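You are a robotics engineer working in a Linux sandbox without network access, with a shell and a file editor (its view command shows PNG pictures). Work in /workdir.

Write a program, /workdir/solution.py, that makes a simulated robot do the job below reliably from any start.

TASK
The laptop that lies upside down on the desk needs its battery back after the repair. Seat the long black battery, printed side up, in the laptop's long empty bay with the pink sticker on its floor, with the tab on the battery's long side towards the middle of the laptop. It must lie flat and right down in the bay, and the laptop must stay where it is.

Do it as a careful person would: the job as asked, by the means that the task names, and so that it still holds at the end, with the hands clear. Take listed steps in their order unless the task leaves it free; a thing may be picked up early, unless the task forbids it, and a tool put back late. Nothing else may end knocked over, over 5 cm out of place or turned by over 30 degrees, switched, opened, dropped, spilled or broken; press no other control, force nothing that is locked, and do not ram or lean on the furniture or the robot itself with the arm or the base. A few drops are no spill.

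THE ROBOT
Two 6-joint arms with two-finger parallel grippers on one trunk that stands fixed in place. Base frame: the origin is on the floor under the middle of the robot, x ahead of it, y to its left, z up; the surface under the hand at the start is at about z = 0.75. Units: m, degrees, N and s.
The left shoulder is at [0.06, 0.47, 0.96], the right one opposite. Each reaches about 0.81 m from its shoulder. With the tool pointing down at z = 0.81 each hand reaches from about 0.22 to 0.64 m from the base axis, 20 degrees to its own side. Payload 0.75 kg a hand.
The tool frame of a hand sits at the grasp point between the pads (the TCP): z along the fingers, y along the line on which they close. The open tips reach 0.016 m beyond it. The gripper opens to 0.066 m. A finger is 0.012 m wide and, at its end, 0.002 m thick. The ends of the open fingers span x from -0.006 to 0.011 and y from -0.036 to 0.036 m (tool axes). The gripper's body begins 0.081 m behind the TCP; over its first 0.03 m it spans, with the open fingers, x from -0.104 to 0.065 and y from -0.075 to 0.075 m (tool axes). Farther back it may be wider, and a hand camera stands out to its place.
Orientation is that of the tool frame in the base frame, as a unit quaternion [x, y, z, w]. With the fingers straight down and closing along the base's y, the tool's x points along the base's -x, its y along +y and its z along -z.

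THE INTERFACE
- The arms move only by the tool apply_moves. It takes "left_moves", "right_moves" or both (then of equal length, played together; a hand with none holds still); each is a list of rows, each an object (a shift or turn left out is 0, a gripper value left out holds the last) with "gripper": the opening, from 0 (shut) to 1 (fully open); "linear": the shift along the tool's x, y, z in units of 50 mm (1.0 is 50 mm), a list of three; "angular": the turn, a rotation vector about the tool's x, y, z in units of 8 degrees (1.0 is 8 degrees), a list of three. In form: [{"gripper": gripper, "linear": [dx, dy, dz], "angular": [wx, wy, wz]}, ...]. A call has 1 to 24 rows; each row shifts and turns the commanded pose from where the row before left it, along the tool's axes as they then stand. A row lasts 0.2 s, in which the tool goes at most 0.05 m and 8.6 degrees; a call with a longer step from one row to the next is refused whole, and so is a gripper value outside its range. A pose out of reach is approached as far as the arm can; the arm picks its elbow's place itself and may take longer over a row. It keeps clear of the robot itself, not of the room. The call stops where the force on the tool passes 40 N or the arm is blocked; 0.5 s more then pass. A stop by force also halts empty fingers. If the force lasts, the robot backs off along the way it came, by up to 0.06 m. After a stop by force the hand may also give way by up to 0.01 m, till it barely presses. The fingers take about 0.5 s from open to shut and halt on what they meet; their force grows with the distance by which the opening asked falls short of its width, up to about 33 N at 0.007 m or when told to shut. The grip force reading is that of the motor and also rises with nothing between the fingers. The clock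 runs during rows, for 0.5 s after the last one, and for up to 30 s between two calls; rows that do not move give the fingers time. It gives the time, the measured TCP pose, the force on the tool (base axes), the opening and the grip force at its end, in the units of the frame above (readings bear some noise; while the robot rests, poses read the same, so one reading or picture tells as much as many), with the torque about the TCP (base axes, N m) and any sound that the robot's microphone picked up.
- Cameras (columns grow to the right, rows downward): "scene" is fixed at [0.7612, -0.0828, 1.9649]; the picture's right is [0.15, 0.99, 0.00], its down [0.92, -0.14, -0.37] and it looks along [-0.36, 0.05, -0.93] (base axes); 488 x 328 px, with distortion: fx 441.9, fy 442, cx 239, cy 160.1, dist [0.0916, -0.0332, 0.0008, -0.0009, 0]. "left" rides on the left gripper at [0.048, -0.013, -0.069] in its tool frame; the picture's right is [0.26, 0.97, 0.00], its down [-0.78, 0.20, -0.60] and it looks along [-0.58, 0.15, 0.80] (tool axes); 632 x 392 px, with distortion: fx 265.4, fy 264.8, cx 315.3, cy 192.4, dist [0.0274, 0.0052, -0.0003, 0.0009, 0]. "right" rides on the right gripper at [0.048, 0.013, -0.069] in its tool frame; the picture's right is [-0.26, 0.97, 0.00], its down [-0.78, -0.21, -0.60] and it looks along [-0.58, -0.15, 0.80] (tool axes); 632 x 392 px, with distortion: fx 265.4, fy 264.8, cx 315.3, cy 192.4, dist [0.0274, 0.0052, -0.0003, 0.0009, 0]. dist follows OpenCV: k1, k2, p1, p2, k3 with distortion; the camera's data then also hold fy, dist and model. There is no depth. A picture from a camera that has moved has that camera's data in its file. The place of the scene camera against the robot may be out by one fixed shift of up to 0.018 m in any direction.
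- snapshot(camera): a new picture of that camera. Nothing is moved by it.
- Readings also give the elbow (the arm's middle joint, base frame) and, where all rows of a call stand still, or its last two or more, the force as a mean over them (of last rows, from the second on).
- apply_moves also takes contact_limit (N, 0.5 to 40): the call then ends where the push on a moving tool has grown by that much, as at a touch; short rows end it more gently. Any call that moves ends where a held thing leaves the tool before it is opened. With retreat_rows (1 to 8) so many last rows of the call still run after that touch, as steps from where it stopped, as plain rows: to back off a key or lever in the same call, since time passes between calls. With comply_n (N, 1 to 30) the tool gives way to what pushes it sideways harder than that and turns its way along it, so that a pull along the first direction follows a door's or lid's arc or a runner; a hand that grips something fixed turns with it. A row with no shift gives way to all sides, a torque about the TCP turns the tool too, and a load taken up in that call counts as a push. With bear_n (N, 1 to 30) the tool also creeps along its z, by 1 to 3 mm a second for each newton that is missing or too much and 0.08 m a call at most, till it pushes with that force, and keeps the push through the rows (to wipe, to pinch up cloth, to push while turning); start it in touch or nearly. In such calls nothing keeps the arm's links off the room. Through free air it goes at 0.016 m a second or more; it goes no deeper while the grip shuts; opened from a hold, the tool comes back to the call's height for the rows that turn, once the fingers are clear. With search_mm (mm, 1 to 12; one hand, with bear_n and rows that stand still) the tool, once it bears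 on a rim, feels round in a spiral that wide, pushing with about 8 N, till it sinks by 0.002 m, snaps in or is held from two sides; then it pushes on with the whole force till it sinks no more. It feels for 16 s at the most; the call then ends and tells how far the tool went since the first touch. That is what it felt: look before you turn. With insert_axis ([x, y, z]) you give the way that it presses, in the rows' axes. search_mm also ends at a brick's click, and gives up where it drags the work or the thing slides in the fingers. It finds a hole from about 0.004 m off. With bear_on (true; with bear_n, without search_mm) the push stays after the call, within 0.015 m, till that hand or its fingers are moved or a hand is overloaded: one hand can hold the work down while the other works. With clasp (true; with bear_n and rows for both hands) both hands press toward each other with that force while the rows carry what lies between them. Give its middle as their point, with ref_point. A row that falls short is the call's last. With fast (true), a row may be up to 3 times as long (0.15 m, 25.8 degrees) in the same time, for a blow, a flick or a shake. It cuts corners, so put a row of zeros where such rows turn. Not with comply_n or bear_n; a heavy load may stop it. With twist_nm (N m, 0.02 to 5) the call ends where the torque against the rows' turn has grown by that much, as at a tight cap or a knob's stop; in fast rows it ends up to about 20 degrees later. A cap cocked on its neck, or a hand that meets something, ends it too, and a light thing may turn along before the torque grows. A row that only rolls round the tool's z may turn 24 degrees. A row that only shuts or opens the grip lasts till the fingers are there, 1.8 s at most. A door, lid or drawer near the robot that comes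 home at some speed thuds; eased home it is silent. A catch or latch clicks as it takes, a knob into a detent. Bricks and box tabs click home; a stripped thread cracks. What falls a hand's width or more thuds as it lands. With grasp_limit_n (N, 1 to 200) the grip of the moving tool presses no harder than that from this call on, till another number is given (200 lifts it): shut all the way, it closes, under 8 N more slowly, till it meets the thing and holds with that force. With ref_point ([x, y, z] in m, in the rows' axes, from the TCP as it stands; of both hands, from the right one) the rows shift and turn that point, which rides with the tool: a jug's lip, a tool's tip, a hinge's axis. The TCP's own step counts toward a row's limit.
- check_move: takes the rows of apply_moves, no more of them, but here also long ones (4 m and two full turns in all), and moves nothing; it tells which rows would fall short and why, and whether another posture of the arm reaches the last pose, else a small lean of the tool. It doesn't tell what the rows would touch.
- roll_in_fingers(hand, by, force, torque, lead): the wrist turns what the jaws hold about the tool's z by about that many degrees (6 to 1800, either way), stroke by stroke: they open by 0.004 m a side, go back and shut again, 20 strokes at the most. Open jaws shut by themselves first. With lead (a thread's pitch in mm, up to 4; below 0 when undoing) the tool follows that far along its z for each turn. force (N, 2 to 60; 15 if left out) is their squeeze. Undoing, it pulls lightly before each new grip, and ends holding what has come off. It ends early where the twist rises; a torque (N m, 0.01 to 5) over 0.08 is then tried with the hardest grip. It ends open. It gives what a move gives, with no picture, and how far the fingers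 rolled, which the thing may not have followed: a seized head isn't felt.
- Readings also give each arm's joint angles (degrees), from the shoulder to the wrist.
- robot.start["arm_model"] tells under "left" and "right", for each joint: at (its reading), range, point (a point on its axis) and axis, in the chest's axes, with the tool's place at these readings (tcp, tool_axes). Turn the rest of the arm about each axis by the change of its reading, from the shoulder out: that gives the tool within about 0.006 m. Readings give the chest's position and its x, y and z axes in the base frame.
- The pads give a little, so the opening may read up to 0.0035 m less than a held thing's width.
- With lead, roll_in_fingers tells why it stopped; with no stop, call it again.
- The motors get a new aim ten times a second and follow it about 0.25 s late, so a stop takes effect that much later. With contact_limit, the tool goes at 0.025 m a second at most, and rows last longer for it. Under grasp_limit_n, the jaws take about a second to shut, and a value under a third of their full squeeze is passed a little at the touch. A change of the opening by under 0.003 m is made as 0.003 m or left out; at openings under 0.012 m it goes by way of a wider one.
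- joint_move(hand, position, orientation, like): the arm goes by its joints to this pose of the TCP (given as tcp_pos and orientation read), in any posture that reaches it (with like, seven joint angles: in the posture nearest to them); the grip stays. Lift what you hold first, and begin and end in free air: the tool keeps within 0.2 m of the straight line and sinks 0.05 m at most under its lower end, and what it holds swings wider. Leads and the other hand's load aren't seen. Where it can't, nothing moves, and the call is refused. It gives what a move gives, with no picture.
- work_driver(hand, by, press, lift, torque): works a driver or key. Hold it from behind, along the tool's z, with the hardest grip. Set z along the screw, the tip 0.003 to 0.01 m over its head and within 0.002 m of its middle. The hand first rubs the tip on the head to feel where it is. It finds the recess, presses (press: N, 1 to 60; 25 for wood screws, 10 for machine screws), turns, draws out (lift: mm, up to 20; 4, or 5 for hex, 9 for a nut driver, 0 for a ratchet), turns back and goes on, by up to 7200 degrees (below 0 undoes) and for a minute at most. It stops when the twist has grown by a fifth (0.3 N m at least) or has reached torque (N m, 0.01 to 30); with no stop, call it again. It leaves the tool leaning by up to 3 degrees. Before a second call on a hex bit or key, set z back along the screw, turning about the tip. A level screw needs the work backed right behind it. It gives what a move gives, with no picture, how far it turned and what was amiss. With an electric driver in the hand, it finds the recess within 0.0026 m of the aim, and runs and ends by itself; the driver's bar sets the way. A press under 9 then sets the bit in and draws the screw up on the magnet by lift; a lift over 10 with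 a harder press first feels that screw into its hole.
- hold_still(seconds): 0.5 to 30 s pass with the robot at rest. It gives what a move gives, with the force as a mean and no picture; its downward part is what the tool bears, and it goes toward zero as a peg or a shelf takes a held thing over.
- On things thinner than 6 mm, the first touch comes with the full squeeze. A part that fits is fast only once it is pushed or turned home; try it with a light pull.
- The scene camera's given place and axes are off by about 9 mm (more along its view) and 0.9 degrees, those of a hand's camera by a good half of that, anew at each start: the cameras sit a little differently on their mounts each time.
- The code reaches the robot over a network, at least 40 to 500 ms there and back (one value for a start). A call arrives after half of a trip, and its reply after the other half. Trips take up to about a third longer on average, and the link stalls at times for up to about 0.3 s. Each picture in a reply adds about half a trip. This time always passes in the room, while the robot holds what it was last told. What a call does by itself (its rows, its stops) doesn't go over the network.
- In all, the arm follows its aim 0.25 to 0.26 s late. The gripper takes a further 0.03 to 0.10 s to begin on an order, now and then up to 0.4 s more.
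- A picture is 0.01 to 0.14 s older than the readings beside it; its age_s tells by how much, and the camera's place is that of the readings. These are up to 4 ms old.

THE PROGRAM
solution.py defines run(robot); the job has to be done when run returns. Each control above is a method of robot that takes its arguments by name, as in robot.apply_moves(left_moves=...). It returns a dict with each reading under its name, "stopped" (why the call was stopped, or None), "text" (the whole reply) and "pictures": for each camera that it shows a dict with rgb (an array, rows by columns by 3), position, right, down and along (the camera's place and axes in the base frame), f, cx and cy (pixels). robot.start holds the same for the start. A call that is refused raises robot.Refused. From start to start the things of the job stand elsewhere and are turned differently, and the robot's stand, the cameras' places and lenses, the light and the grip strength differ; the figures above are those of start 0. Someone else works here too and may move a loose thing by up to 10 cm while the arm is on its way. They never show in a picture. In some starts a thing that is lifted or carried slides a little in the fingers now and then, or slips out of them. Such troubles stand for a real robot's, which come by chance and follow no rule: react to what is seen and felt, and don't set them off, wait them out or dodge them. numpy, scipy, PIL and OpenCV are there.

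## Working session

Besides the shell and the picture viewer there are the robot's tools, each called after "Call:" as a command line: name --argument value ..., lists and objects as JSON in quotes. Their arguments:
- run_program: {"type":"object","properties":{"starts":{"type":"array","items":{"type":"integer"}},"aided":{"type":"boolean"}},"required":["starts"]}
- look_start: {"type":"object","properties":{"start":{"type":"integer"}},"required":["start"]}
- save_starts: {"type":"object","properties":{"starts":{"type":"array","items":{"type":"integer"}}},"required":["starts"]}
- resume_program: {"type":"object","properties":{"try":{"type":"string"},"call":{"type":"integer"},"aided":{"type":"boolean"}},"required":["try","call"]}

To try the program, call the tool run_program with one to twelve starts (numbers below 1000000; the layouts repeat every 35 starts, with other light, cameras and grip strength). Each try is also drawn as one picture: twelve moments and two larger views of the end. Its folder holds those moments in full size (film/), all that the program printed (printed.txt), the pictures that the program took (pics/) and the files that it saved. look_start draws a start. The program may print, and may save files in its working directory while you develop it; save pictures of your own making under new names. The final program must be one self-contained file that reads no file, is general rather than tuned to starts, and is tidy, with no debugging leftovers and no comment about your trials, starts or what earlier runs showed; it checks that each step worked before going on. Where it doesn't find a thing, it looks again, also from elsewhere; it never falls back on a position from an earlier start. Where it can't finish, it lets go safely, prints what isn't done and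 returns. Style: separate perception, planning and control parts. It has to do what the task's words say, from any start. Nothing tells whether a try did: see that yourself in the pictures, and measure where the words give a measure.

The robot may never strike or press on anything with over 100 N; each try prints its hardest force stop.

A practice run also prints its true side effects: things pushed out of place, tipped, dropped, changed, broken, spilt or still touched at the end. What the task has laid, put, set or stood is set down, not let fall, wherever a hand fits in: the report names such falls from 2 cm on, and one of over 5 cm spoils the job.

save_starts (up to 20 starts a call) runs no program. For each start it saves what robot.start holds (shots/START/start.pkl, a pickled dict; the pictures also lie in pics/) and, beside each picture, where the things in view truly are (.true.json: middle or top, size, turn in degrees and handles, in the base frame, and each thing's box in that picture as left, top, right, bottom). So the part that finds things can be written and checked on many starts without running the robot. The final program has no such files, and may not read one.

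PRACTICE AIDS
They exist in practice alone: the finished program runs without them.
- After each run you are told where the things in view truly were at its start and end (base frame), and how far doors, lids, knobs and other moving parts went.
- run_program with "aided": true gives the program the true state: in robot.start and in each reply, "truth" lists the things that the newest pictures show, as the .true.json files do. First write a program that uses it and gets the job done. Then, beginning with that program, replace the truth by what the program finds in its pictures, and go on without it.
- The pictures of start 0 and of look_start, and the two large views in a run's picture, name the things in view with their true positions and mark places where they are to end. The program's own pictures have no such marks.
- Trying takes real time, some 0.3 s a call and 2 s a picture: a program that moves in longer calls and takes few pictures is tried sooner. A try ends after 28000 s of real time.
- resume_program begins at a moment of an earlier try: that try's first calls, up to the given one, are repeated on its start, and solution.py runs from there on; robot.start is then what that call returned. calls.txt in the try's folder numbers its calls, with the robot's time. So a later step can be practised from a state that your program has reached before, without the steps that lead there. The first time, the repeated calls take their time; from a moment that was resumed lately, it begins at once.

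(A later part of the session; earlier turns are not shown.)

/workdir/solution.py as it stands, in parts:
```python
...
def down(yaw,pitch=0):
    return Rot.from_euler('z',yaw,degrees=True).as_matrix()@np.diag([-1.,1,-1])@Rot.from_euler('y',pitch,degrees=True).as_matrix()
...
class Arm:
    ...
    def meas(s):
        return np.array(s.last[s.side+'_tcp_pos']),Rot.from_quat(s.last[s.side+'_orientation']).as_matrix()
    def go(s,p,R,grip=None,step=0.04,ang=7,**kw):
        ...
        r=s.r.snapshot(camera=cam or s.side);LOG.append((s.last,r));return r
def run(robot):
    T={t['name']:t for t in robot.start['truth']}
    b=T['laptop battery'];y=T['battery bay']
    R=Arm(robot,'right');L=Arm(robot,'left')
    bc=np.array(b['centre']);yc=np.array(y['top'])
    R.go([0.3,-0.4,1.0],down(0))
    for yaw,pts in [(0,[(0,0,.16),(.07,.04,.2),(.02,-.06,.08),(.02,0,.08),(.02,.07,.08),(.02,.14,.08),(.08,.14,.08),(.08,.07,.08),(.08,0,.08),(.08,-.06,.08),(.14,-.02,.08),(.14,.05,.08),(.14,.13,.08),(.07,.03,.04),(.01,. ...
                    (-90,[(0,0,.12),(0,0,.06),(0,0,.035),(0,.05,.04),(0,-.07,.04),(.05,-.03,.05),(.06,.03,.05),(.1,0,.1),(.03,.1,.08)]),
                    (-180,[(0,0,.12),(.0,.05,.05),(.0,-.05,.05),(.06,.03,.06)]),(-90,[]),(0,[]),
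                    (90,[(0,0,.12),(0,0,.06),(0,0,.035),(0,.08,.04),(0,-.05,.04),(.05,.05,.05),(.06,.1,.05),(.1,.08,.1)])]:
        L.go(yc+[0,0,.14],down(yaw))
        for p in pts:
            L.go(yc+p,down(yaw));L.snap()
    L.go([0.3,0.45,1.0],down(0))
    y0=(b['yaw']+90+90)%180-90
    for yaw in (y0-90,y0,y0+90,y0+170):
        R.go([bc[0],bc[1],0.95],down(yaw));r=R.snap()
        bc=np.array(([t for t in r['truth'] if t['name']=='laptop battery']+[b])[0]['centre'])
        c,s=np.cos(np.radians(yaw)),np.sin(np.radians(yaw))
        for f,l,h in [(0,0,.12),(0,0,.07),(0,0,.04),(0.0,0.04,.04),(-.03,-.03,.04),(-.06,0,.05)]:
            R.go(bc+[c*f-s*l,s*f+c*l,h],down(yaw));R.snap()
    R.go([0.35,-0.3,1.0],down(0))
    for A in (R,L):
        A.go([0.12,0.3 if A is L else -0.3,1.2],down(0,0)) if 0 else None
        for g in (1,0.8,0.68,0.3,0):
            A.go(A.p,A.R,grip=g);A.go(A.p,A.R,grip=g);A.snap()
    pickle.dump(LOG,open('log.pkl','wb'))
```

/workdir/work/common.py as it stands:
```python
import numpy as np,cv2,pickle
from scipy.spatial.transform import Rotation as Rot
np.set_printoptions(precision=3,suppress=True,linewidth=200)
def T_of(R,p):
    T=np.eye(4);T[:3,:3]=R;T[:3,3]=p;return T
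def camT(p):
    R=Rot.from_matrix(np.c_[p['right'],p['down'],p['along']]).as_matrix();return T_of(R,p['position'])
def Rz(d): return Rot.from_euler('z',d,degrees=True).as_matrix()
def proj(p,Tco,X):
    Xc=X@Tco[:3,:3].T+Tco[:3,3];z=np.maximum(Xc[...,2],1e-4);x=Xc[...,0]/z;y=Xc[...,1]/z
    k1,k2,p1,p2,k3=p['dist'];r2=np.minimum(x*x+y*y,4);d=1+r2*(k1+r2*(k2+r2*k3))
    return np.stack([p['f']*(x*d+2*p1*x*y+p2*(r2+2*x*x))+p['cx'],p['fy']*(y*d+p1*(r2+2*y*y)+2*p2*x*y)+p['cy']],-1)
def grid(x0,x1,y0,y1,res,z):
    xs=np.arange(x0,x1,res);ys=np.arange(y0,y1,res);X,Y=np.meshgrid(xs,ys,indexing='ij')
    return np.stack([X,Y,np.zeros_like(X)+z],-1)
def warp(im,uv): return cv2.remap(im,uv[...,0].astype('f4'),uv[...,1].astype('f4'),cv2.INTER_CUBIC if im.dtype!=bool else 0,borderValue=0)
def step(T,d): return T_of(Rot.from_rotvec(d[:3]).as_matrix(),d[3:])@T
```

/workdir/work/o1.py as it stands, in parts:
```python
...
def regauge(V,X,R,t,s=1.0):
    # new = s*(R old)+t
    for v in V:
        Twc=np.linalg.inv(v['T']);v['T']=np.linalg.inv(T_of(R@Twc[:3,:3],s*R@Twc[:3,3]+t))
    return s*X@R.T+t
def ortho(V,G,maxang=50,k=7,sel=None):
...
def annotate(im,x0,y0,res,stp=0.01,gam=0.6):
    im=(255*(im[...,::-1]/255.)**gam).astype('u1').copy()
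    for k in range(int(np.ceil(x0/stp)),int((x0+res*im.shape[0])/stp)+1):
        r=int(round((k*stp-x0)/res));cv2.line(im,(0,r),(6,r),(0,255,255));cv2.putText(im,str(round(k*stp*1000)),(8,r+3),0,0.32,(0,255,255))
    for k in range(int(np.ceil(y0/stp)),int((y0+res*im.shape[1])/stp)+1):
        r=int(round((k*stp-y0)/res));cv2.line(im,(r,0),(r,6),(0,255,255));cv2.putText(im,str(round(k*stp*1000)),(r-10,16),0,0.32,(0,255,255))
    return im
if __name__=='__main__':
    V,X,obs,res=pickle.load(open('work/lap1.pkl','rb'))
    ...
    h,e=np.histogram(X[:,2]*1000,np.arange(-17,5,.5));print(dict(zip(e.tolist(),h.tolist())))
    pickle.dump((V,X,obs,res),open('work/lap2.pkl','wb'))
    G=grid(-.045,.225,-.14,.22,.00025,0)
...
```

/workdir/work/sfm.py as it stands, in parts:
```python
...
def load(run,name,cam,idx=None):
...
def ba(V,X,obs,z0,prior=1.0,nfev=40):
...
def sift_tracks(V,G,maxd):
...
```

View /workdir/work/a.png

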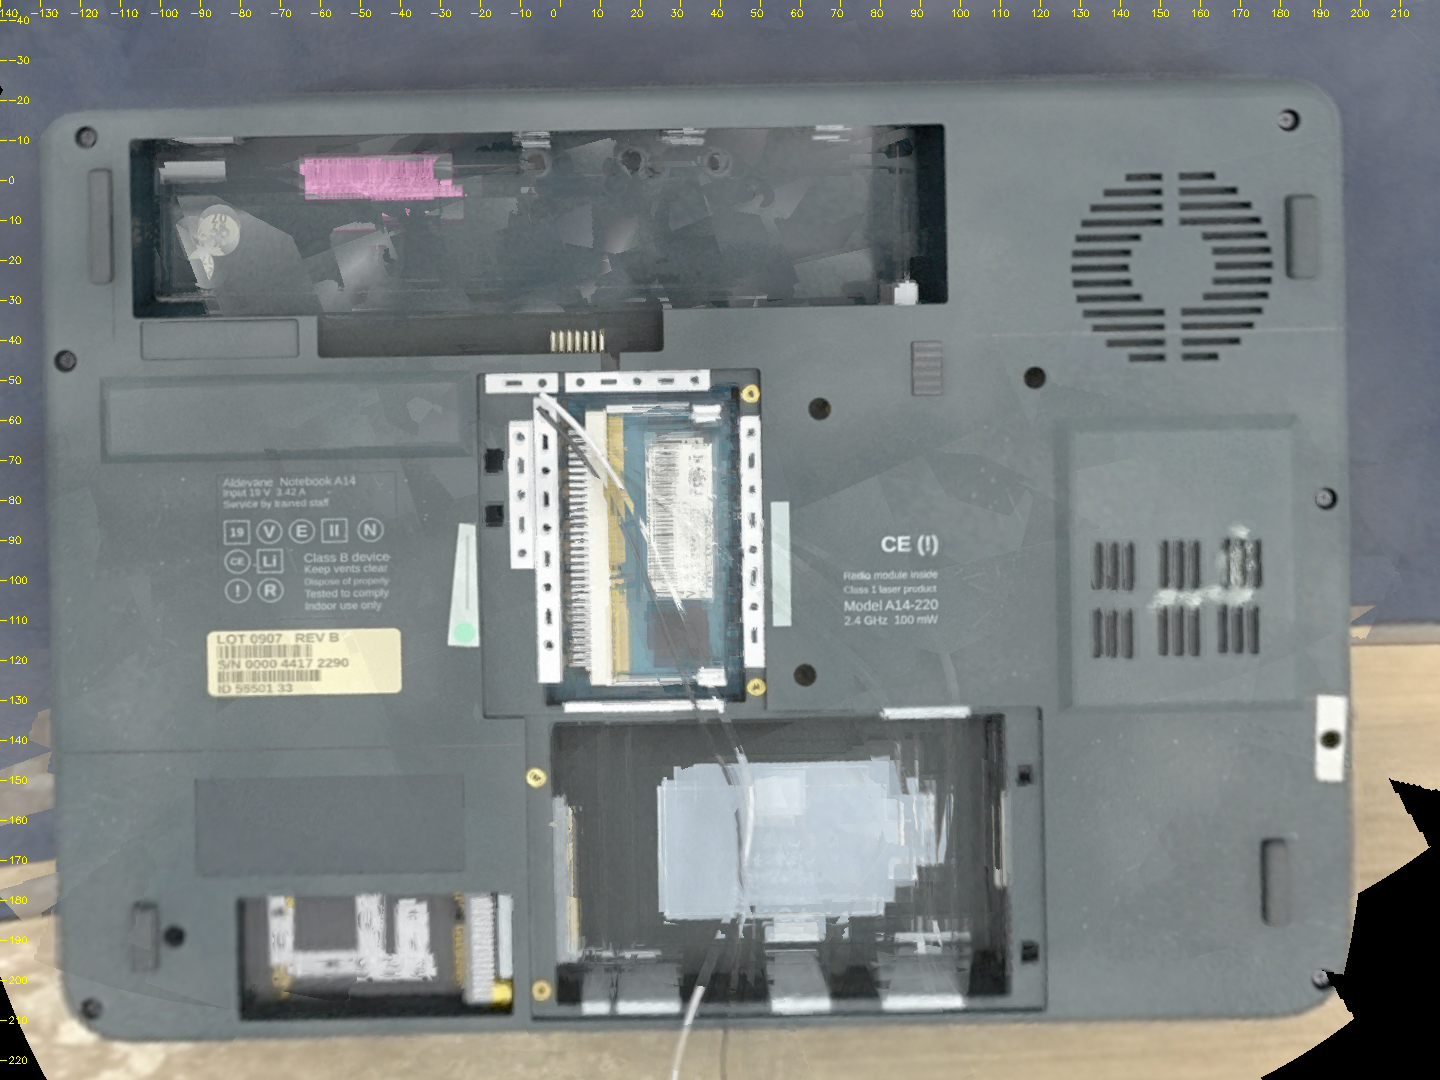

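```bash
cd /workdir; cat > work/o2.py <<'E'
import sys,warnings;sys.path.insert(0,'work');warnings.simplefilter('ignore')
from common import *
from o1 import *
from scipy.ndimage import gaussian_filter1d
def edge(V,a,b,rng=.003,z=0,sign=0):
    a=np.array(a,float);b=np.array(b,float);t=(b-a)/np.linalg.norm(b-a);n=np.array([-t[1],t[0]])
    s=np.linspace(0,1,40);o=np.arange(-rng,rng,.0001)
    P=a+s[:,None,None]*(b-a)+o[None,:,None]*n;G=np.concatenate([P,np.zeros(P.shape[:2]+(1,))+z],-1)
    im=ortho(V,G,k=9).mean(2);g=gaussian_filter1d(im,3,axis=1,order=1);g=np.abs(g) if not sign else g*sign
    return a+s[:,None]*(b-a)+o[g.argmax(1)][:,None]*n
def line(P):
    w=np.ones(len(P))
    for i in range(10):
        c=(P*w[:,None]).sum(0)/w.sum();n=np.linalg.svd((P-c)*np.sqrt(w)[:,None])[2][1];e=(P-c)@n;w=1/(1+(e/.0002)**2)
    return n,n@c,np.median(np.abs(e))
if __name__=='__main__':
    V,X,obs,res=pickle.load(open('work/lap2.pkl','rb'))
    C=np.array([[-10.2,-107.3],[-14,96],[30.5,96.7],[34.3,-106.6]])/1000
    Ls=[line(edge(V,C[i]+(C[(i+1)%4]-C[i])*.05,C[i]+(C[(i+1)%4]-C[i])*.95,.002)) for i in range(4)]
    Ls[2]=line(np.vstack([edge(V,[.0306,.09],[.0318,.03],.002),edge(V,[.0335,-.064],[.0342,-.103],.002)]))
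    print([l[2]*1000 for l in Ls])
    C=np.array([np.linalg.solve([Ls[i-1][0],Ls[i][0]],[Ls[i-1][1],Ls[i][1]]) for i in range(4)]);print(C*1000,np.linalg.norm(C-np.roll(C,1,0),axis=1)*1000)
    d=C[1]-C[0]+C[2]-C[3];s=.212/(np.linalg.norm(d)/2);a=np.degrees(np.arctan2(d[0],d[1]));R=Rz(a);print(s,a)
    X=regauge(V,X,R,-s*R@np.r_[C.mean(0),0],s)
    pickle.dump((V,X,obs,res),open('work/lap3.pkl','wb'))
    cnt=np.bincount([o[1] for o,r in zip(obs,res) if r<.6],minlength=len(X))
    for nm,(x0,x1,y0,y1) in dict(pink=(-18,-2,-70,-15),qc=(-5,15,-100,-75),gold=(25,36,0,20),yellow=(105,125,-90,-35),fan=(-10,40,135,195),frameTop=(39,46,-15,45),frameL=(50,120,-2,5),frameLL=(50,95,-10,-3),frameR=(50,120,50,58),ce=(80,110,75,105),icons=(65,100,-85,-40),mem=(60,100,27,43),raised=(80,120,140,190),holes=(-22,-10,-10,60)).items():
        q=(X[:,0]*1000>x0)&(X[:,0]*1000<x1)&(X[:,1]*1000>y0)&(X[:,1]*1000<y1)&(cnt>=4)
        print(nm,q.sum(),np.percentile(X[q,2]*1000,[25,50,75]) if q.sum() else '')
    print('surface z in world', np.percentile([ (np.linalg.inv(v['T0'])[2,3]-np.linalg.inv(v['T'])[2,3]) for v in V],[0,25,50,75,100]))
    for v in V[::3]:
        Twc_true=v['Two']@T_of(np.eye(3),[0,0,.78])@np.linalg.inv(v['T']);Twc=camT(v['p'])
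        print(v['i'][1],np.array(v['m']['left_tcp_pos']),np.array(v['m']['left_joint angles'])[[0,1,3,5,6]],'drot',np.degrees(Rot.from_matrix(Twc_true[:3,:3]@Twc[:3,:3].T).as_rotvec()).round(1),'dpos',((Twc_true-Twc)[:3,3]*1000).round(1))
E
python3 work/o2.py
cat > work/b1.py <<'E'
import sys,warnings;sys.path.insert(0,'work');warnings.simplefilter('ignore')
from common import *
from o1 import *
from sfm import *
V=load('runs/005_start25','laptop battery','right',range(37,65))+load('runs/004_start0','laptop battery','right',range(5))
G=grid(-.06,.06,-.13,.13,.0003,.768)
X,obs=sift_tracks(V,G,.06);X,res=ba(V,X,obs,.768);print(len(X),np.median(res),np.bincount([o[0] for o,r in zip(obs,res) if r<1]))
X,obs=sift_tracks(V,G,.02);X,res=ba(V,X,obs,.768);cn=np.bincount([o[0] for o,r in zip(obs,res) if r<1],minlength=len(V));print(len(X),np.median(res),cn)
s=np.abs(X[:,2]-np.median(X[:,2]))<.002
for it in range(20):
    c=np.linalg.lstsq(np.c_[X[s,:2],np.ones(s.sum())],X[s,2],rcond=None)[0];e=X[:,2]-X[:,:2]@c[:2]-c[2];s=np.abs(e)<max(.0003,.002*.8**it)
n=np.array([-c[0],-c[1],1]);n/=np.linalg.norm(n);print(c,s.sum())
R=Rot.from_rotvec(np.cross(n,[0,0,1])).as_matrix();X=regauge(V,X,R,np.array([0,0,-(X[s]@R.T)[:,2].mean()]))
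V=[v for v,c in zip(V,cn) if c>25]
pickle.dump(V,open('work/bat1.pkl','wb'))
G=grid(-.045,.045,-.13,.13,.0002,0)
cv2.imwrite('work/a.png',annotate(ortho(V,G),-.045,-.13,.0002,gam=.5))
E
python3 work/b1.py
```

```text
[np.float64(0.06174438507944666), np.float64(0.01662715276154151), np.float64(0.019106041484758352), np.float64(0.02296800513050428)]
[[ -10.388 -107.859]
 [ -14.251   96.156]
 [  30.964   96.937]
 [  34.581 -106.953]] [ 44.978 204.052  45.222 203.923]
1.0392800727453664 -1.050491173559221
pink 43 [-15.067 -14.986 -14.914]
qc 2 [-14.562 -14.46  -14.357]
gold 8 [-5.12  -5.086 -5.033]
yellow 91 [-0.105 -0.06   0.01 ]
fan 90 [-0.172 -0.014  0.102]
frameTop 45 [-1.732 -1.625 -1.548]
frameL 48 [-1.664 -1.593 -1.514]
frameLL 35 [-1.68  -1.62  -1.571]
frameR 48 [-1.619 -1.57  -1.494]
ce 127 [-0.017  0.035  0.09 ]
icons 264 [-0.046  0.012  0.073]
mem 91 [-5.074 -5.008 -4.957]
raised 93 [2.326 2.373 2.436]
holes 2 [-14.104 -14.104 -14.104]
surface z in world [0.768 0.777 0.777 0.778 0.78 ]
0 [0.376 0.177 0.92 ] [42.8 18.8 91.7 70.3 42.7] drot [-0.   1.7 -1.5] dpos [3.3 4.2 3.7]
3 [0.397 0.177 0.834] [41.  29.  93.3 59.2 40.9] drot [-0.1  1.7 -1.3] dpos [3.5 3.8 3.3]
6 [0.456 0.317 0.848] [ 21.   23.2 100.1  56.4  20.6] drot [-0.4  1.5 -1.3] dpos [3.  4.1 2.8]
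9 [0.459 0.119 0.85 ] [41.2 42.  66.  71.7 41.1] drot [-0.1  1.7 -1.6] dpos [3.  4.7 3.3]
12 [0.517 0.305 0.831] [19.8 36.1 81.1 64.6 19.5] drot [-0.4  1.6 -1.4] dpos [3.4 3.7 2.9]
15 [0.39  0.117 0.811] [47.  36.3 84.9 58.4 46.9] drot [ 0.2  1.6 -1.7] dpos [2.7 5.6 2.9]
18 [0.383 0.173 0.809] [ 42.6  29.3  98.5  51.4 -47. ] drot [ 0.   1.1 -1.6] dpos [6.  1.4 2. ]
21 [0.427 0.147 0.819] [ 41.3  36.5  82.9  60.4 -48.8] drot [-0.1  1.2 -1.8] dpos [5.9 1.3 1.9]
24 [0.411 0.277 0.839] [ 28.7  21.3 105.4  54.6 -61.6] drot [-0.4  1.1 -1.6] dpos [6.5 0.9 1.4]
27 [0.379 0.127 0.82 ] [  47.    32.8   89.4   57.3 -132.8] drot [-0.6  1.1 -1.7] dpos [ 1.9 -1.3  0.9]
30 [0.382 0.174 0.833] [ 42.5  26.4  97.9  54.9 132.4] drot [-0.4  1.7 -1.6] dpos [-0.7  2.   1.9]
33 [0.38  0.129 0.809] [ 46.7  33.9  89.9  55.8 136.6] drot [-0.4  1.7 -1.5] dpos [-0.4  1.7  1.5]
36 [0.476 0.257 0.867] [ 27.   28.7  86.7  64.5 116.6] drot [-0.8  1.6 -1.7] dpos [-0.5  1.8  1.5]
8 [0.432 0.126 0.815] [42.8 39.9 77.3 62.3 42.5] drot [-3.2  1.8  1.4] dpos [ 1.  -0.1 11. ]
11 [0.43  0.127 0.82 ] [ 42.8  39.3  77.4  63.  132.2] drot [-3.6  2.   1.5] dpos [ 4.   2.4 10.9]
1028 0.1621823842119416 [192 294 352 326 299 288 246 223 344 368 295 163 309 258 192 303 300 204 161 272 347 261 385 395 304 192 149 281 328 388 279 167 249]
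1054 0.15767183351873368 [205 296 341 322 322 323 268 232 356 368 313 177 327 257 193 312 286 235 192 293 345 267 383 417 323 186 155 287 342 392 250 164 237]
[ 0.007 -0.038  0.769] 990
```

View /workdir/work/a.png

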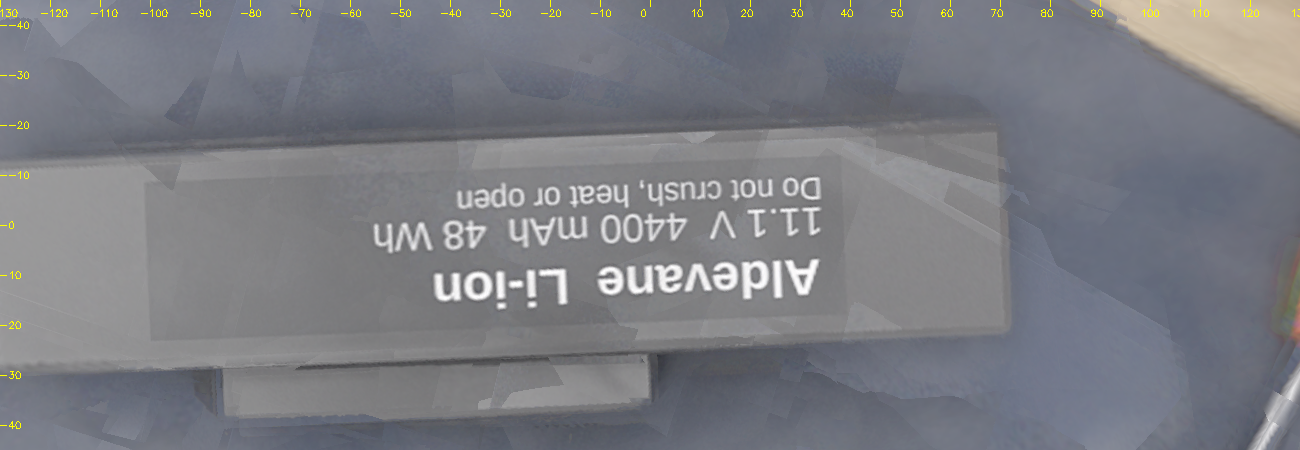

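```bash
cd /workdir; cat > work/b2.py <<'E'
import sys,warnings;sys.path.insert(0,'work');warnings.simplefilter('ignore')
from common import *
from o1 import *
from o2 import *
V=pickle.load(open('work/bat1.pkl','rb'))
regauge(V,np.zeros((1,3)),Rz(-2.3),np.zeros(3));regauge(V,np.zeros((1,3)),np.eye(3),np.array([-.004,.031,0]))
# label rectangle
Ls=[line(edge(V,[-.016,-.06],[-.016,.06],.003,sign=1)),line(edge(V,[-.012,.07],[.012,.07],.003,sign=-1)),line(edge(V,[.016,.06],[.016,-.06],.003,sign=1)),line(edge(V,[.012,-.07],[-.012,-.07],.003,sign=-1))]
for sg in (1,-1):
  Ls=[line(edge(V,[-.016,-.06],[-.016,.06],.002,sign=sg)),line(edge(V,[-.012,.07],[.012,.07],.003,sign=sg)),line(edge(V,[.016,.06],[.016,-.06],.002,sign=sg)),line(edge(V,[.012,-.07],[-.012,-.07],.003,sign=sg))]
  C=np.array([np.linalg.solve([Ls[i-1][0],Ls[i][0]],[Ls[i-1][1],Ls[i][1]]) for i in range(4)]);print(sg,[round(l[2]*1000,3) for l in Ls],C.ravel()*1000)
d=C[1]-C[0]+C[2]-C[3]
pickle.dump(V,open('work/bat2.pkl','wb'))
G=grid(-.035,.045,-.12,.12,.0002,0)
cv2.imwrite('work/a.png',np.vstack([annotate(ortho(V,G+[0,0,z]),-.035,-.12,.0002,gam=.5) for z in (0,-.008)]))
E
python3 work/b2.py
```

```text
1 [np.float64(0.049), np.float64(0.161), np.float64(0.047), np.float64(0.033)] [-16.738 -69.9   -16.518  69.67   15.31   69.602  15.166 -69.861]
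-1 [np.float64(0.385), np.float64(1.009), np.float64(0.88), np.float64(0.825)] [-16.033 -71.633 -15.208  71.612  16.548  70.613  15.875 -66.937]
```

View /workdir/work/a.png

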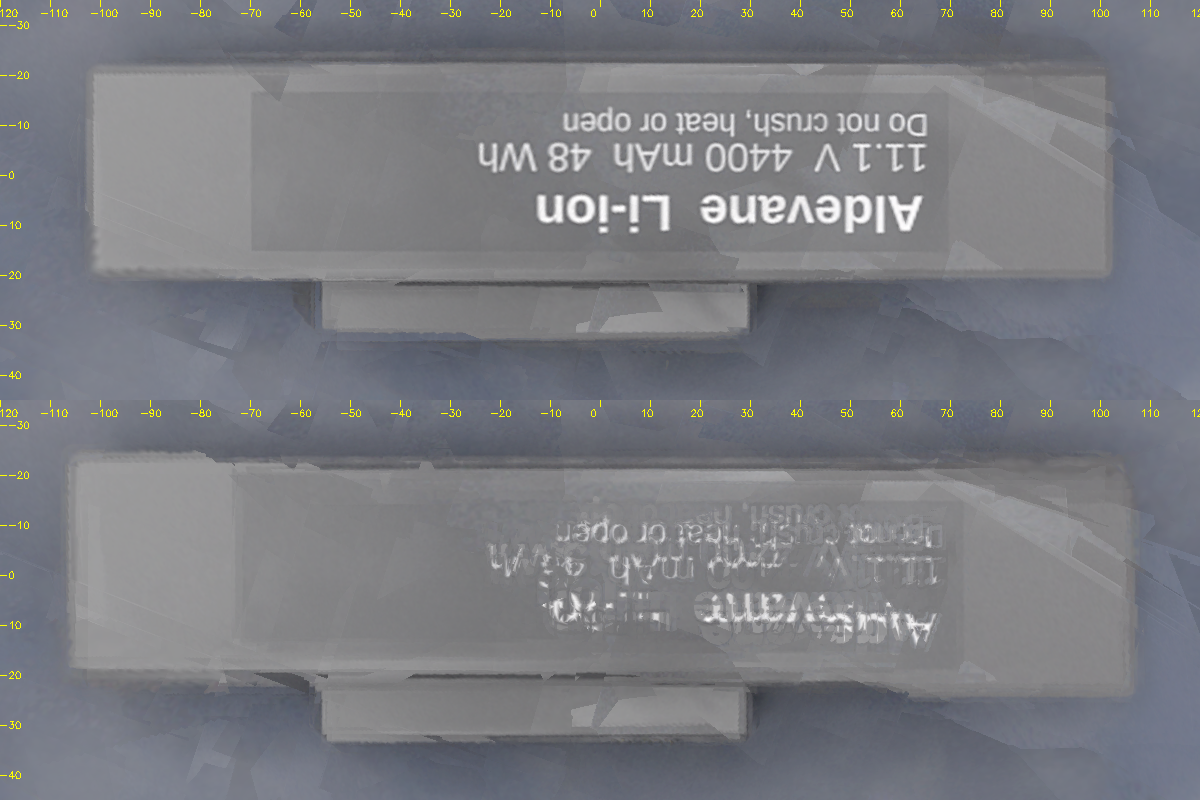

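```bash
cd /workdir; cat > work/b3.py <<'E'
import sys,warnings;sys.path.insert(0,'work');warnings.simplefilter('ignore')
from common import *
from o1 import *
V=pickle.load(open('work/bat2.pkl','rb'))
X=np.zeros((1,3))
regauge(V,X,np.eye(3),np.array([.000695,.00012,0]));regauge(V,X,Rz(np.degrees(.18/139.5)),np.zeros(3),140/139.52)
pickle.dump(V,open('work/bat3.pkl','wb'))
def box(x0,x1,y0,y1,z0,z1):
    P=np.array([[x,y,z] for x in (x0,x1) for y in (y0,y1) for z in (z0,z1)])/1000
    return [(P[i],P[j]) for i in range(8) for j in range(i) if bin(i^j).count('1')==1]
E=box(-22,22,-104.5,104.5,-18,0)+box(22,34,-57,31,-10,-4)
ims=[]
for k,v in enumerate(V):
    C=np.linalg.inv(v['T'])[:3,3];print(k,v['i'][1],(C*1000).round(),end=';')
    if k%5==0:
        Twc_true=v['Two']@T_of(np.eye(3),[-.006,0,.768])@np.linalg.inv(v['T']);Twc=camT(v['p'])
        print('\n  drot',np.degrees(Rot.from_matrix(Twc_true[:3,:3]@Twc[:3,:3].T).as_rotvec()).round(1),'dpos',((Twc_true-Twc)[:3,3]*1000).round(1))
for k in map(int,sys.argv[1:]):
    v=V[k];im=np.clip(v['p']['rgb'][...,::-1]*2.2,0,255).astype('u1');S=3
    im=cv2.resize(im,None,fx=S,fy=S,interpolation=cv2.INTER_CUBIC)
    for a,b in E:
        u=(proj(v['p'],v['T'],a+np.linspace(0,1,25)[:,None]*(b-a))+.5)*S-.5
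        for q in u: cv2.circle(im,tuple(np.round(q).astype(int)),1,(0,0,255),-1)
    c=(proj(v['p'],v['T'],np.array([.022,0,-.005]))*S).astype(int);x=np.clip(c[0]-375,0,632*S-750);y=np.clip(c[1]-200,0,392*S-400)
    ims.append(im[y:y+400,x:x+750])
if ims: cv2.imwrite('work/a.png',np.vstack([np.hstack(ims[i:i+2]) for i in range(0,len(ims),2)]))
E
python3 work/b3.py
```

```text
0 37 [-10. -49. 253.];
  drot [-2.6 -1.8 -3.8] dpos [ 4.   4.3 -0.7]
1 38 [ -9. -54. 185.];2 39 [-10. -55. 137.];3 40 [-10. -55. 106.];4 41 [-46. -56. 102.];5 42 [ 12. -81.  86.];
  drot [-2.4 -2.6 -2.3] dpos [-0.9  5.6 -2.7]
6 43 [ -19. -110.  112.];7 44 [ 43. -16. 238.];8 45 [ 50. -18. 188.];9 46 [ 50. -17. 138.];10 47 [ 49. -17. 108.];
  drot [-2.3 -2.3 -2.4] dpos [ 0.9  3.5 -0.7]
11 48 [ 51. -55. 103.];12 49 [86.  9. 90.];13 50 [112. -20. 103.];14 51 [ 15.  39. 247.];15 52 [ 16.  40. 191.];
  drot [-2.5 -2.9 -3.5] dpos [0.5 4.6 3.7]
16 53 [ 13.  40. 140.];17 54 [ 13.  40. 110.];18 55 [55. 43. 93.];19 56 [-13.  73. 106.];20 57 [ 19. 102. 101.];
  drot [-2.7 -2.  -2.6] dpos [3.2 6.1 2.9]
21 58 [-45.  21. 237.];22 59 [-44.  18. 191.];23 60 [-44.  17. 139.];24 61 [-45.  16. 110.];25 62 [-33.  53.  91.];
  drot [-2.6 -2.1 -2.6] dpos [1.7 8.  1.3]
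26 63 [-79.  -6. 106.];27 64 [-101.   27.  116.];28 0 [-46.  10. 205.];29 1 [-42.  11. 139.];30 2 [-39.  16.  98.];
  drot [ 1.3 -0.1 -1. ] dpos [-1.6 -7.2 -8.8]
31 3 [12. -1. 95.];32 4 [-60.  56.  83.];
```

```bash
cd /workdir; python3 work/b3.py 18 13 11 12 20 5 >/dev/null
```

```text
(no output)
```

View /workdir/work/a.png

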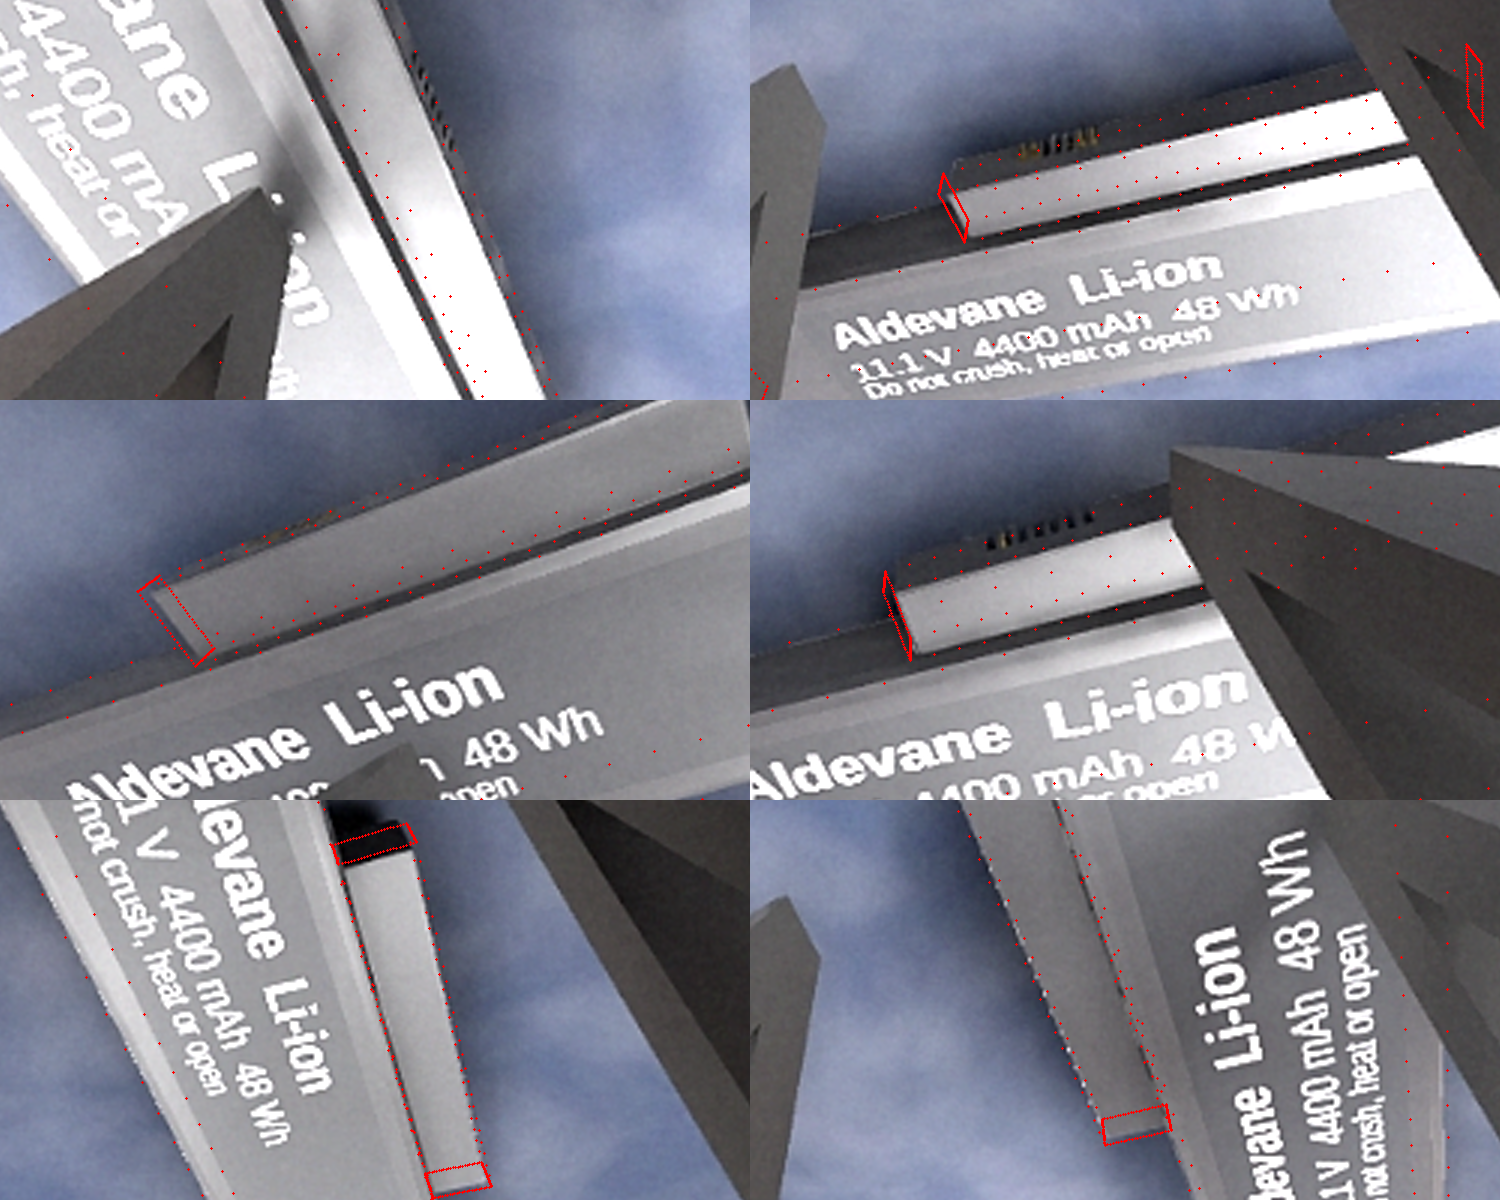

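```bash
cd /workdir
cat > work/kin.py <<'E'
import numpy as np
from scipy.spatial.transform import Rotation as Rot
J6=[0,1,3,4,5,6]
class Kin:
    def __init__(s,m,chest=(0,0,.96)):
        s.at=np.radians(np.array(m['at'])[J6]);s.pt=np.array(m['point'])[J6]+chest;s.ax=np.array(m['axis'])[J6];s.ax/=np.linalg.norm(s.ax,axis=1)[:,None]
        s.T0=np.eye(4);s.T0[:3,3]=np.array(m['tcp'])+chest;s.T0[:3,:3]=Rot.from_matrix(np.array(m['tool_axes']).T).as_matrix()
    def fk(s,q,jac=False):
        T=np.eye(4);A=[];P=[]
        for a,p,d in zip(s.ax,s.pt,q-s.at):
            A.append(T[:3,:3]@a);P.append(T[:3,:3]@p+T[:3,3]);R=Rot.from_rotvec(a*d).as_matrix();E=np.eye(4);E[:3,:3]=R;E[:3,3]=p-R@p;T=T@E
        T=T@s.T0
        if jac: return T,np.vstack([np.cross(A,T[:3,3]-np.array(P)).T,np.array(A).T])
        return T
    def ik(s,T,q):
        q=q.copy()
        for i in range(40):
            F,J=s.fk(q,True);e=np.r_[T[:3,3]-F[:3,3],Rot.from_matrix(T[:3,:3]@F[:3,:3].T).as_rotvec()]
            if np.abs(e).max()<1e-7: break
            q+=np.clip(np.linalg.solve(J.T@J+1e-6*np.eye(6),J.T@e),-.3,.3)
        return q
E
python3 - <<'E'
s=open('solution.py').read()
i=s.index('def run')
s=s[:i]+open('work/kin.py').read()+'''def run(robot):
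    L=Arm(robot,'left');K=Kin(robot.start['arm_model']['left'])
    L.go([.43,.128,.92],down(-90));L.go([.43,.128,.88],down(-90))
    def Tof(p,R):
        T=np.eye(4);T[:3,:3]=R;T[:3,3]=p;return T
    qr=lambda:np.radians(np.array(L.last['left_joint angles'])[J6])
    q0=K.ik(Tof(L.p,L.R),qr());out=[]
    for j in range(6):
        st=[.1,.25,.25,.15,.15,.15][j]
        for k in list(range(1,11))+list(range(9,-11,-1))+list(range(-9,1)):
            q=q0.copy();q[j]+=np.radians(st*k);T=K.fk(q);L.go(T[:3,3],T[:3,:3])
            out.append((j,k,q,qr(),L.meas(),L.last['left_ft_force'],L.last['time']))
    L.go([.43,.128,.92],down(-90));L.go([.43,.128,.88],down(-90))
    for k in range(6):
        print(L.meas()[0],L.last['time']);L.last=robot.hold_still(seconds=[.5,1,2,4,8,16][k])
    print(L.meas()[0],L.last['time'])
    pickle.dump((out,robot.start['arm_model']),open('log.pkl','wb'))
'''
open('solution.py','w').write(s)
E
```

```text
(no output)
```

Call:
run_program --starts '[0]'

```text
start 0: the program ran to its end; ended at 235 s after 250 calls; force stops 0; side effects: none; picture: runs/006_start0/film.png
truly, at the start (base frame, m): laptop battery middle [0.452, -0.169, 0.759], turned -61.0 degrees; battery bay top [0.43, 0.128, 0.766], turned -90.0 degrees; case screw middle [0.406, 0.011, 0.777], turned -90.0 degrees; memory clip on the battery side middle [0.48, 0.17, 0.777], slid to 0.0 (shut 0.0, open 0.004); battery lock slider middle [0.461, 0.225, 0.777], slid to 0.0 (shut 0.0, open 0.006); blue memory module middle [0.515, 0.16, 0.775], turned -90.0 degrees; laptop middle [0.52, 0.168, 0.771], turned -90.0 degrees; cross head screwdriver middle [0.524, -0.35, 0.758], turned -90.0 degrees; laptop lid middle [0.52, 0.167, 0.754], turned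 to -0.0 degrees (shut 0.0, open 130.0); white antenna wire middle [0.574, 0.162, 0.782]; black antenna wire middle [0.578, 0.165, 0.782]; brown notebook cover middle [0.636, -0.435, 0.765], turned to -0.0 degrees (shut 0.0, open 180.0); brown notebook middle [0.636, -0.435, 0.761], turned -78.0 degrees; usb charger middle [0.704, -0.238, 0.764], turned 124.0 degrees; white usb plug middle [0.742, -0.213, 0.764], turned 124.0 degrees
truly, at the end (base frame, m): laptop battery middle [0.452, -0.169, 0.759], turned -61.0 degrees; battery bay top [0.43, 0.128, 0.766], turned -90.0 degrees; memory clip on the battery side middle [0.48, 0.17, 0.777], slid to 0.0 (shut 0.0, open 0.004); blue memory module middle [0.515, 0.16, 0.775], turned -90.0 degrees; battery lock slider middle [0.461, 0.225, 0.777], slid to 0.0 (shut 0.0, open 0.006); case screw middle [0.406, 0.011, 0.777], turned -90.0 degrees; laptop middle [0.52, 0.168, 0.771], turned -90.0 degrees; laptop lid middle [0.52, 0.167, 0.754], turned to -0.0 degrees (shut 0.0, open 130.0); white antenna wire middle [0.574, 0.162, 0.782]; black antenna wire middle [0.578, 0.165, 0.782]; cross head screwdriver middle [0.524, -0.35, 0.758], turned -90.0 degrees; crumpled tissue middle [0.767, 0.065, 0.76]; brown notebook cover middle [0.636, -0.435, 0.765], turned to -0.0 degrees (shut 0.0, open 180.0); brown notebook middle [0.636, -0.435, 0.761], turned -78.0 degrees; usb charger middle [0.704, -0.238, 0.764], turned 124.0 degrees; white usb plug middle [0.742, -0.213, 0.764], turned 124.0 degrees
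truly, parts that move: memory clip on the battery side slides from 0 (shut) to 4 (open) mm: 0 at the start, 0 to 0 on the way, 0 at the end; battery lock slider slides from 0 (shut) to 6 (open) mm: 0 at the start, 0 to 0 on the way, 0 at the end; laptop lid turns from 0 (shut) to 130 (open) degrees: -0 at the start, -0 to -0 on the way, -0 at the end; brown notebook cover turns from 0 (shut) to 180 (open) degrees: -0 at the start, -0 to -0 on the way, -0 at the end
[0.4315 0.1261 0.8884] 200.3
[0.4316 0.126  0.8873] 201.4
[0.4315 0.1262 0.8865] 202.9
[0.431  0.1265 0.8859] 205.6
[0.431  0.1266 0.8848] 210.2
[0.4307 0.1268 0.8834] 218.7
[0.4302 0.127  0.8817] 235.3
```

```bash
cd /workdir; python3 -c "import matplotlib; print(matplotlib.__version__)"; cat > work/p1.py <<'E'
import sys;sys.path.insert(0,'work')
from common import *
from kin import *
out,m=pickle.load(open('runs/006_start0/log.pkl','rb'));K=Kin(m['left'])
qm=np.degrees([K.ik(T_of(o[4][1],o[4][0]),o[3]) for o in out]);qc=np.degrees([o[2] for o in out]);qr=np.degrees([o[3] for o in out])
W=1400;im=np.full((6*160,W,3),255,'u1')
for j in range(6):
    c=qc[0,j]
    for A,col in ((qc,(0,0,0)),(qr,(0,160,0)),(qm,(0,0,255))):
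        P=np.c_[np.arange(len(out))*W/len(out),160*j+80-(A[:,j]-c)*(28 if j in(1,2) else 45)].astype('i4');cv2.polylines(im,[P],False,col,1,cv2.LINE_AA)
    cv2.line(im,(0,160*j),(W,160*j),(200,200,200))
cv2.imwrite('work/a.png',im)
for j in range(6): print(j,(qm-qc)[40*j:40*j+40,j].round(2))
E
python3 work/p1.py
```

```text
0 [ 0.02 -0.09 -0.17 -0.05 -0.1  -0.01 -0.04 -0.05 -0.08 -0.11  0.01  0.11  0.2   0.22  0.27  0.02  0.11  0.14  0.18  0.23  0.23  0.23  0.23  0.23  0.22  0.16  0.07  0.16  0.22  0.13  0.03 -0.11 -0.16
 -0.3  -0.14 -0.16 -0.18 -0.15 -0.12 -0.09]
1 [-0.29 -0.47 -0.73 -0.61 -0.77 -0.59 -0.74 -0.41 -0.65 -0.59 -0.23  0.04  0.23  0.48  0.75  0.98  1.17  1.45  1.71  1.85  1.63  1.83  2.01  1.88  2.12  1.88  2.06  1.92  2.15  1.99  1.69  1.42  1.2
  0.89  0.6   0.42  0.14 -0.11 -0.37 -0.62]
2 [-0.43 -0.4  -0.22 -0.15 -0.18 -0.38 -0.42 -0.15 -0.25 -0.35 -0.17  0.13  0.18 -0.21 -0.05  0.02  0.07 -0.12  0.04  0.24  0.06 -0.37 -0.15 -0.21  0.03 -0.21 -0.04 -0.02  0.13 -0.12 -0.44 -0.29 -0.62
 -0.62 -0.48 -0.53 -0.29 -0.62 -0.4  -0.66]
3 [-0.13 -0.16  0.29  0.14 -0.13 -0.16  0.05  0.01 -0.26 -0.04  0.11  0.25  0.4   0.43  0.58  0.49  0.15  0.3   0.45  0.6   0.4   0.55  0.58  0.48  0.51  0.42  0.56  0.36  0.5   0.29  0.02  0.11 -0.04
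 -0.07 -0.1  -0.25 -0.04 -0.19 -0.34 -0.49]
4 [ 0.25  0.25 -0.15 -0.21  0.27  0.13 -0.03 -0.45  0.   -0.12  0.22  0.14  0.15  0.32  0.24  0.43  0.58  0.34  0.4   0.56  0.71  0.3   0.46  0.38  0.57  0.56  0.44  0.59  0.36  0.52  0.37  0.2  -0.05
 -0.31 -0.28  0.17  0.05 -0.09 -0.25  0.21]
5 [-0.15 -0.29 -0.45 -0.41 -0.56 -0.72 -0.18 -0.34 -0.49 -0.65 -0.5  -0.35 -0.21 -0.06  0.21  0.37  0.17  0.32  0.47  0.37  0.07  0.22  0.37  0.06  0.2   0.35  0.2   0.24  0.23  0.39  0.23  0.08 -0.07
 -0.26 -0.49 -0.31 -0.46 -0.62 -0.24 -0.2 ]Traceback (most recent call last):
  File "<string>", line 1, in <module>
    import matplotlib; print(matplotlib.__version__)
    ^^^^^^^^^^^^^^^^^
ModuleNotFoundError: No module named 'matplotlib'
```

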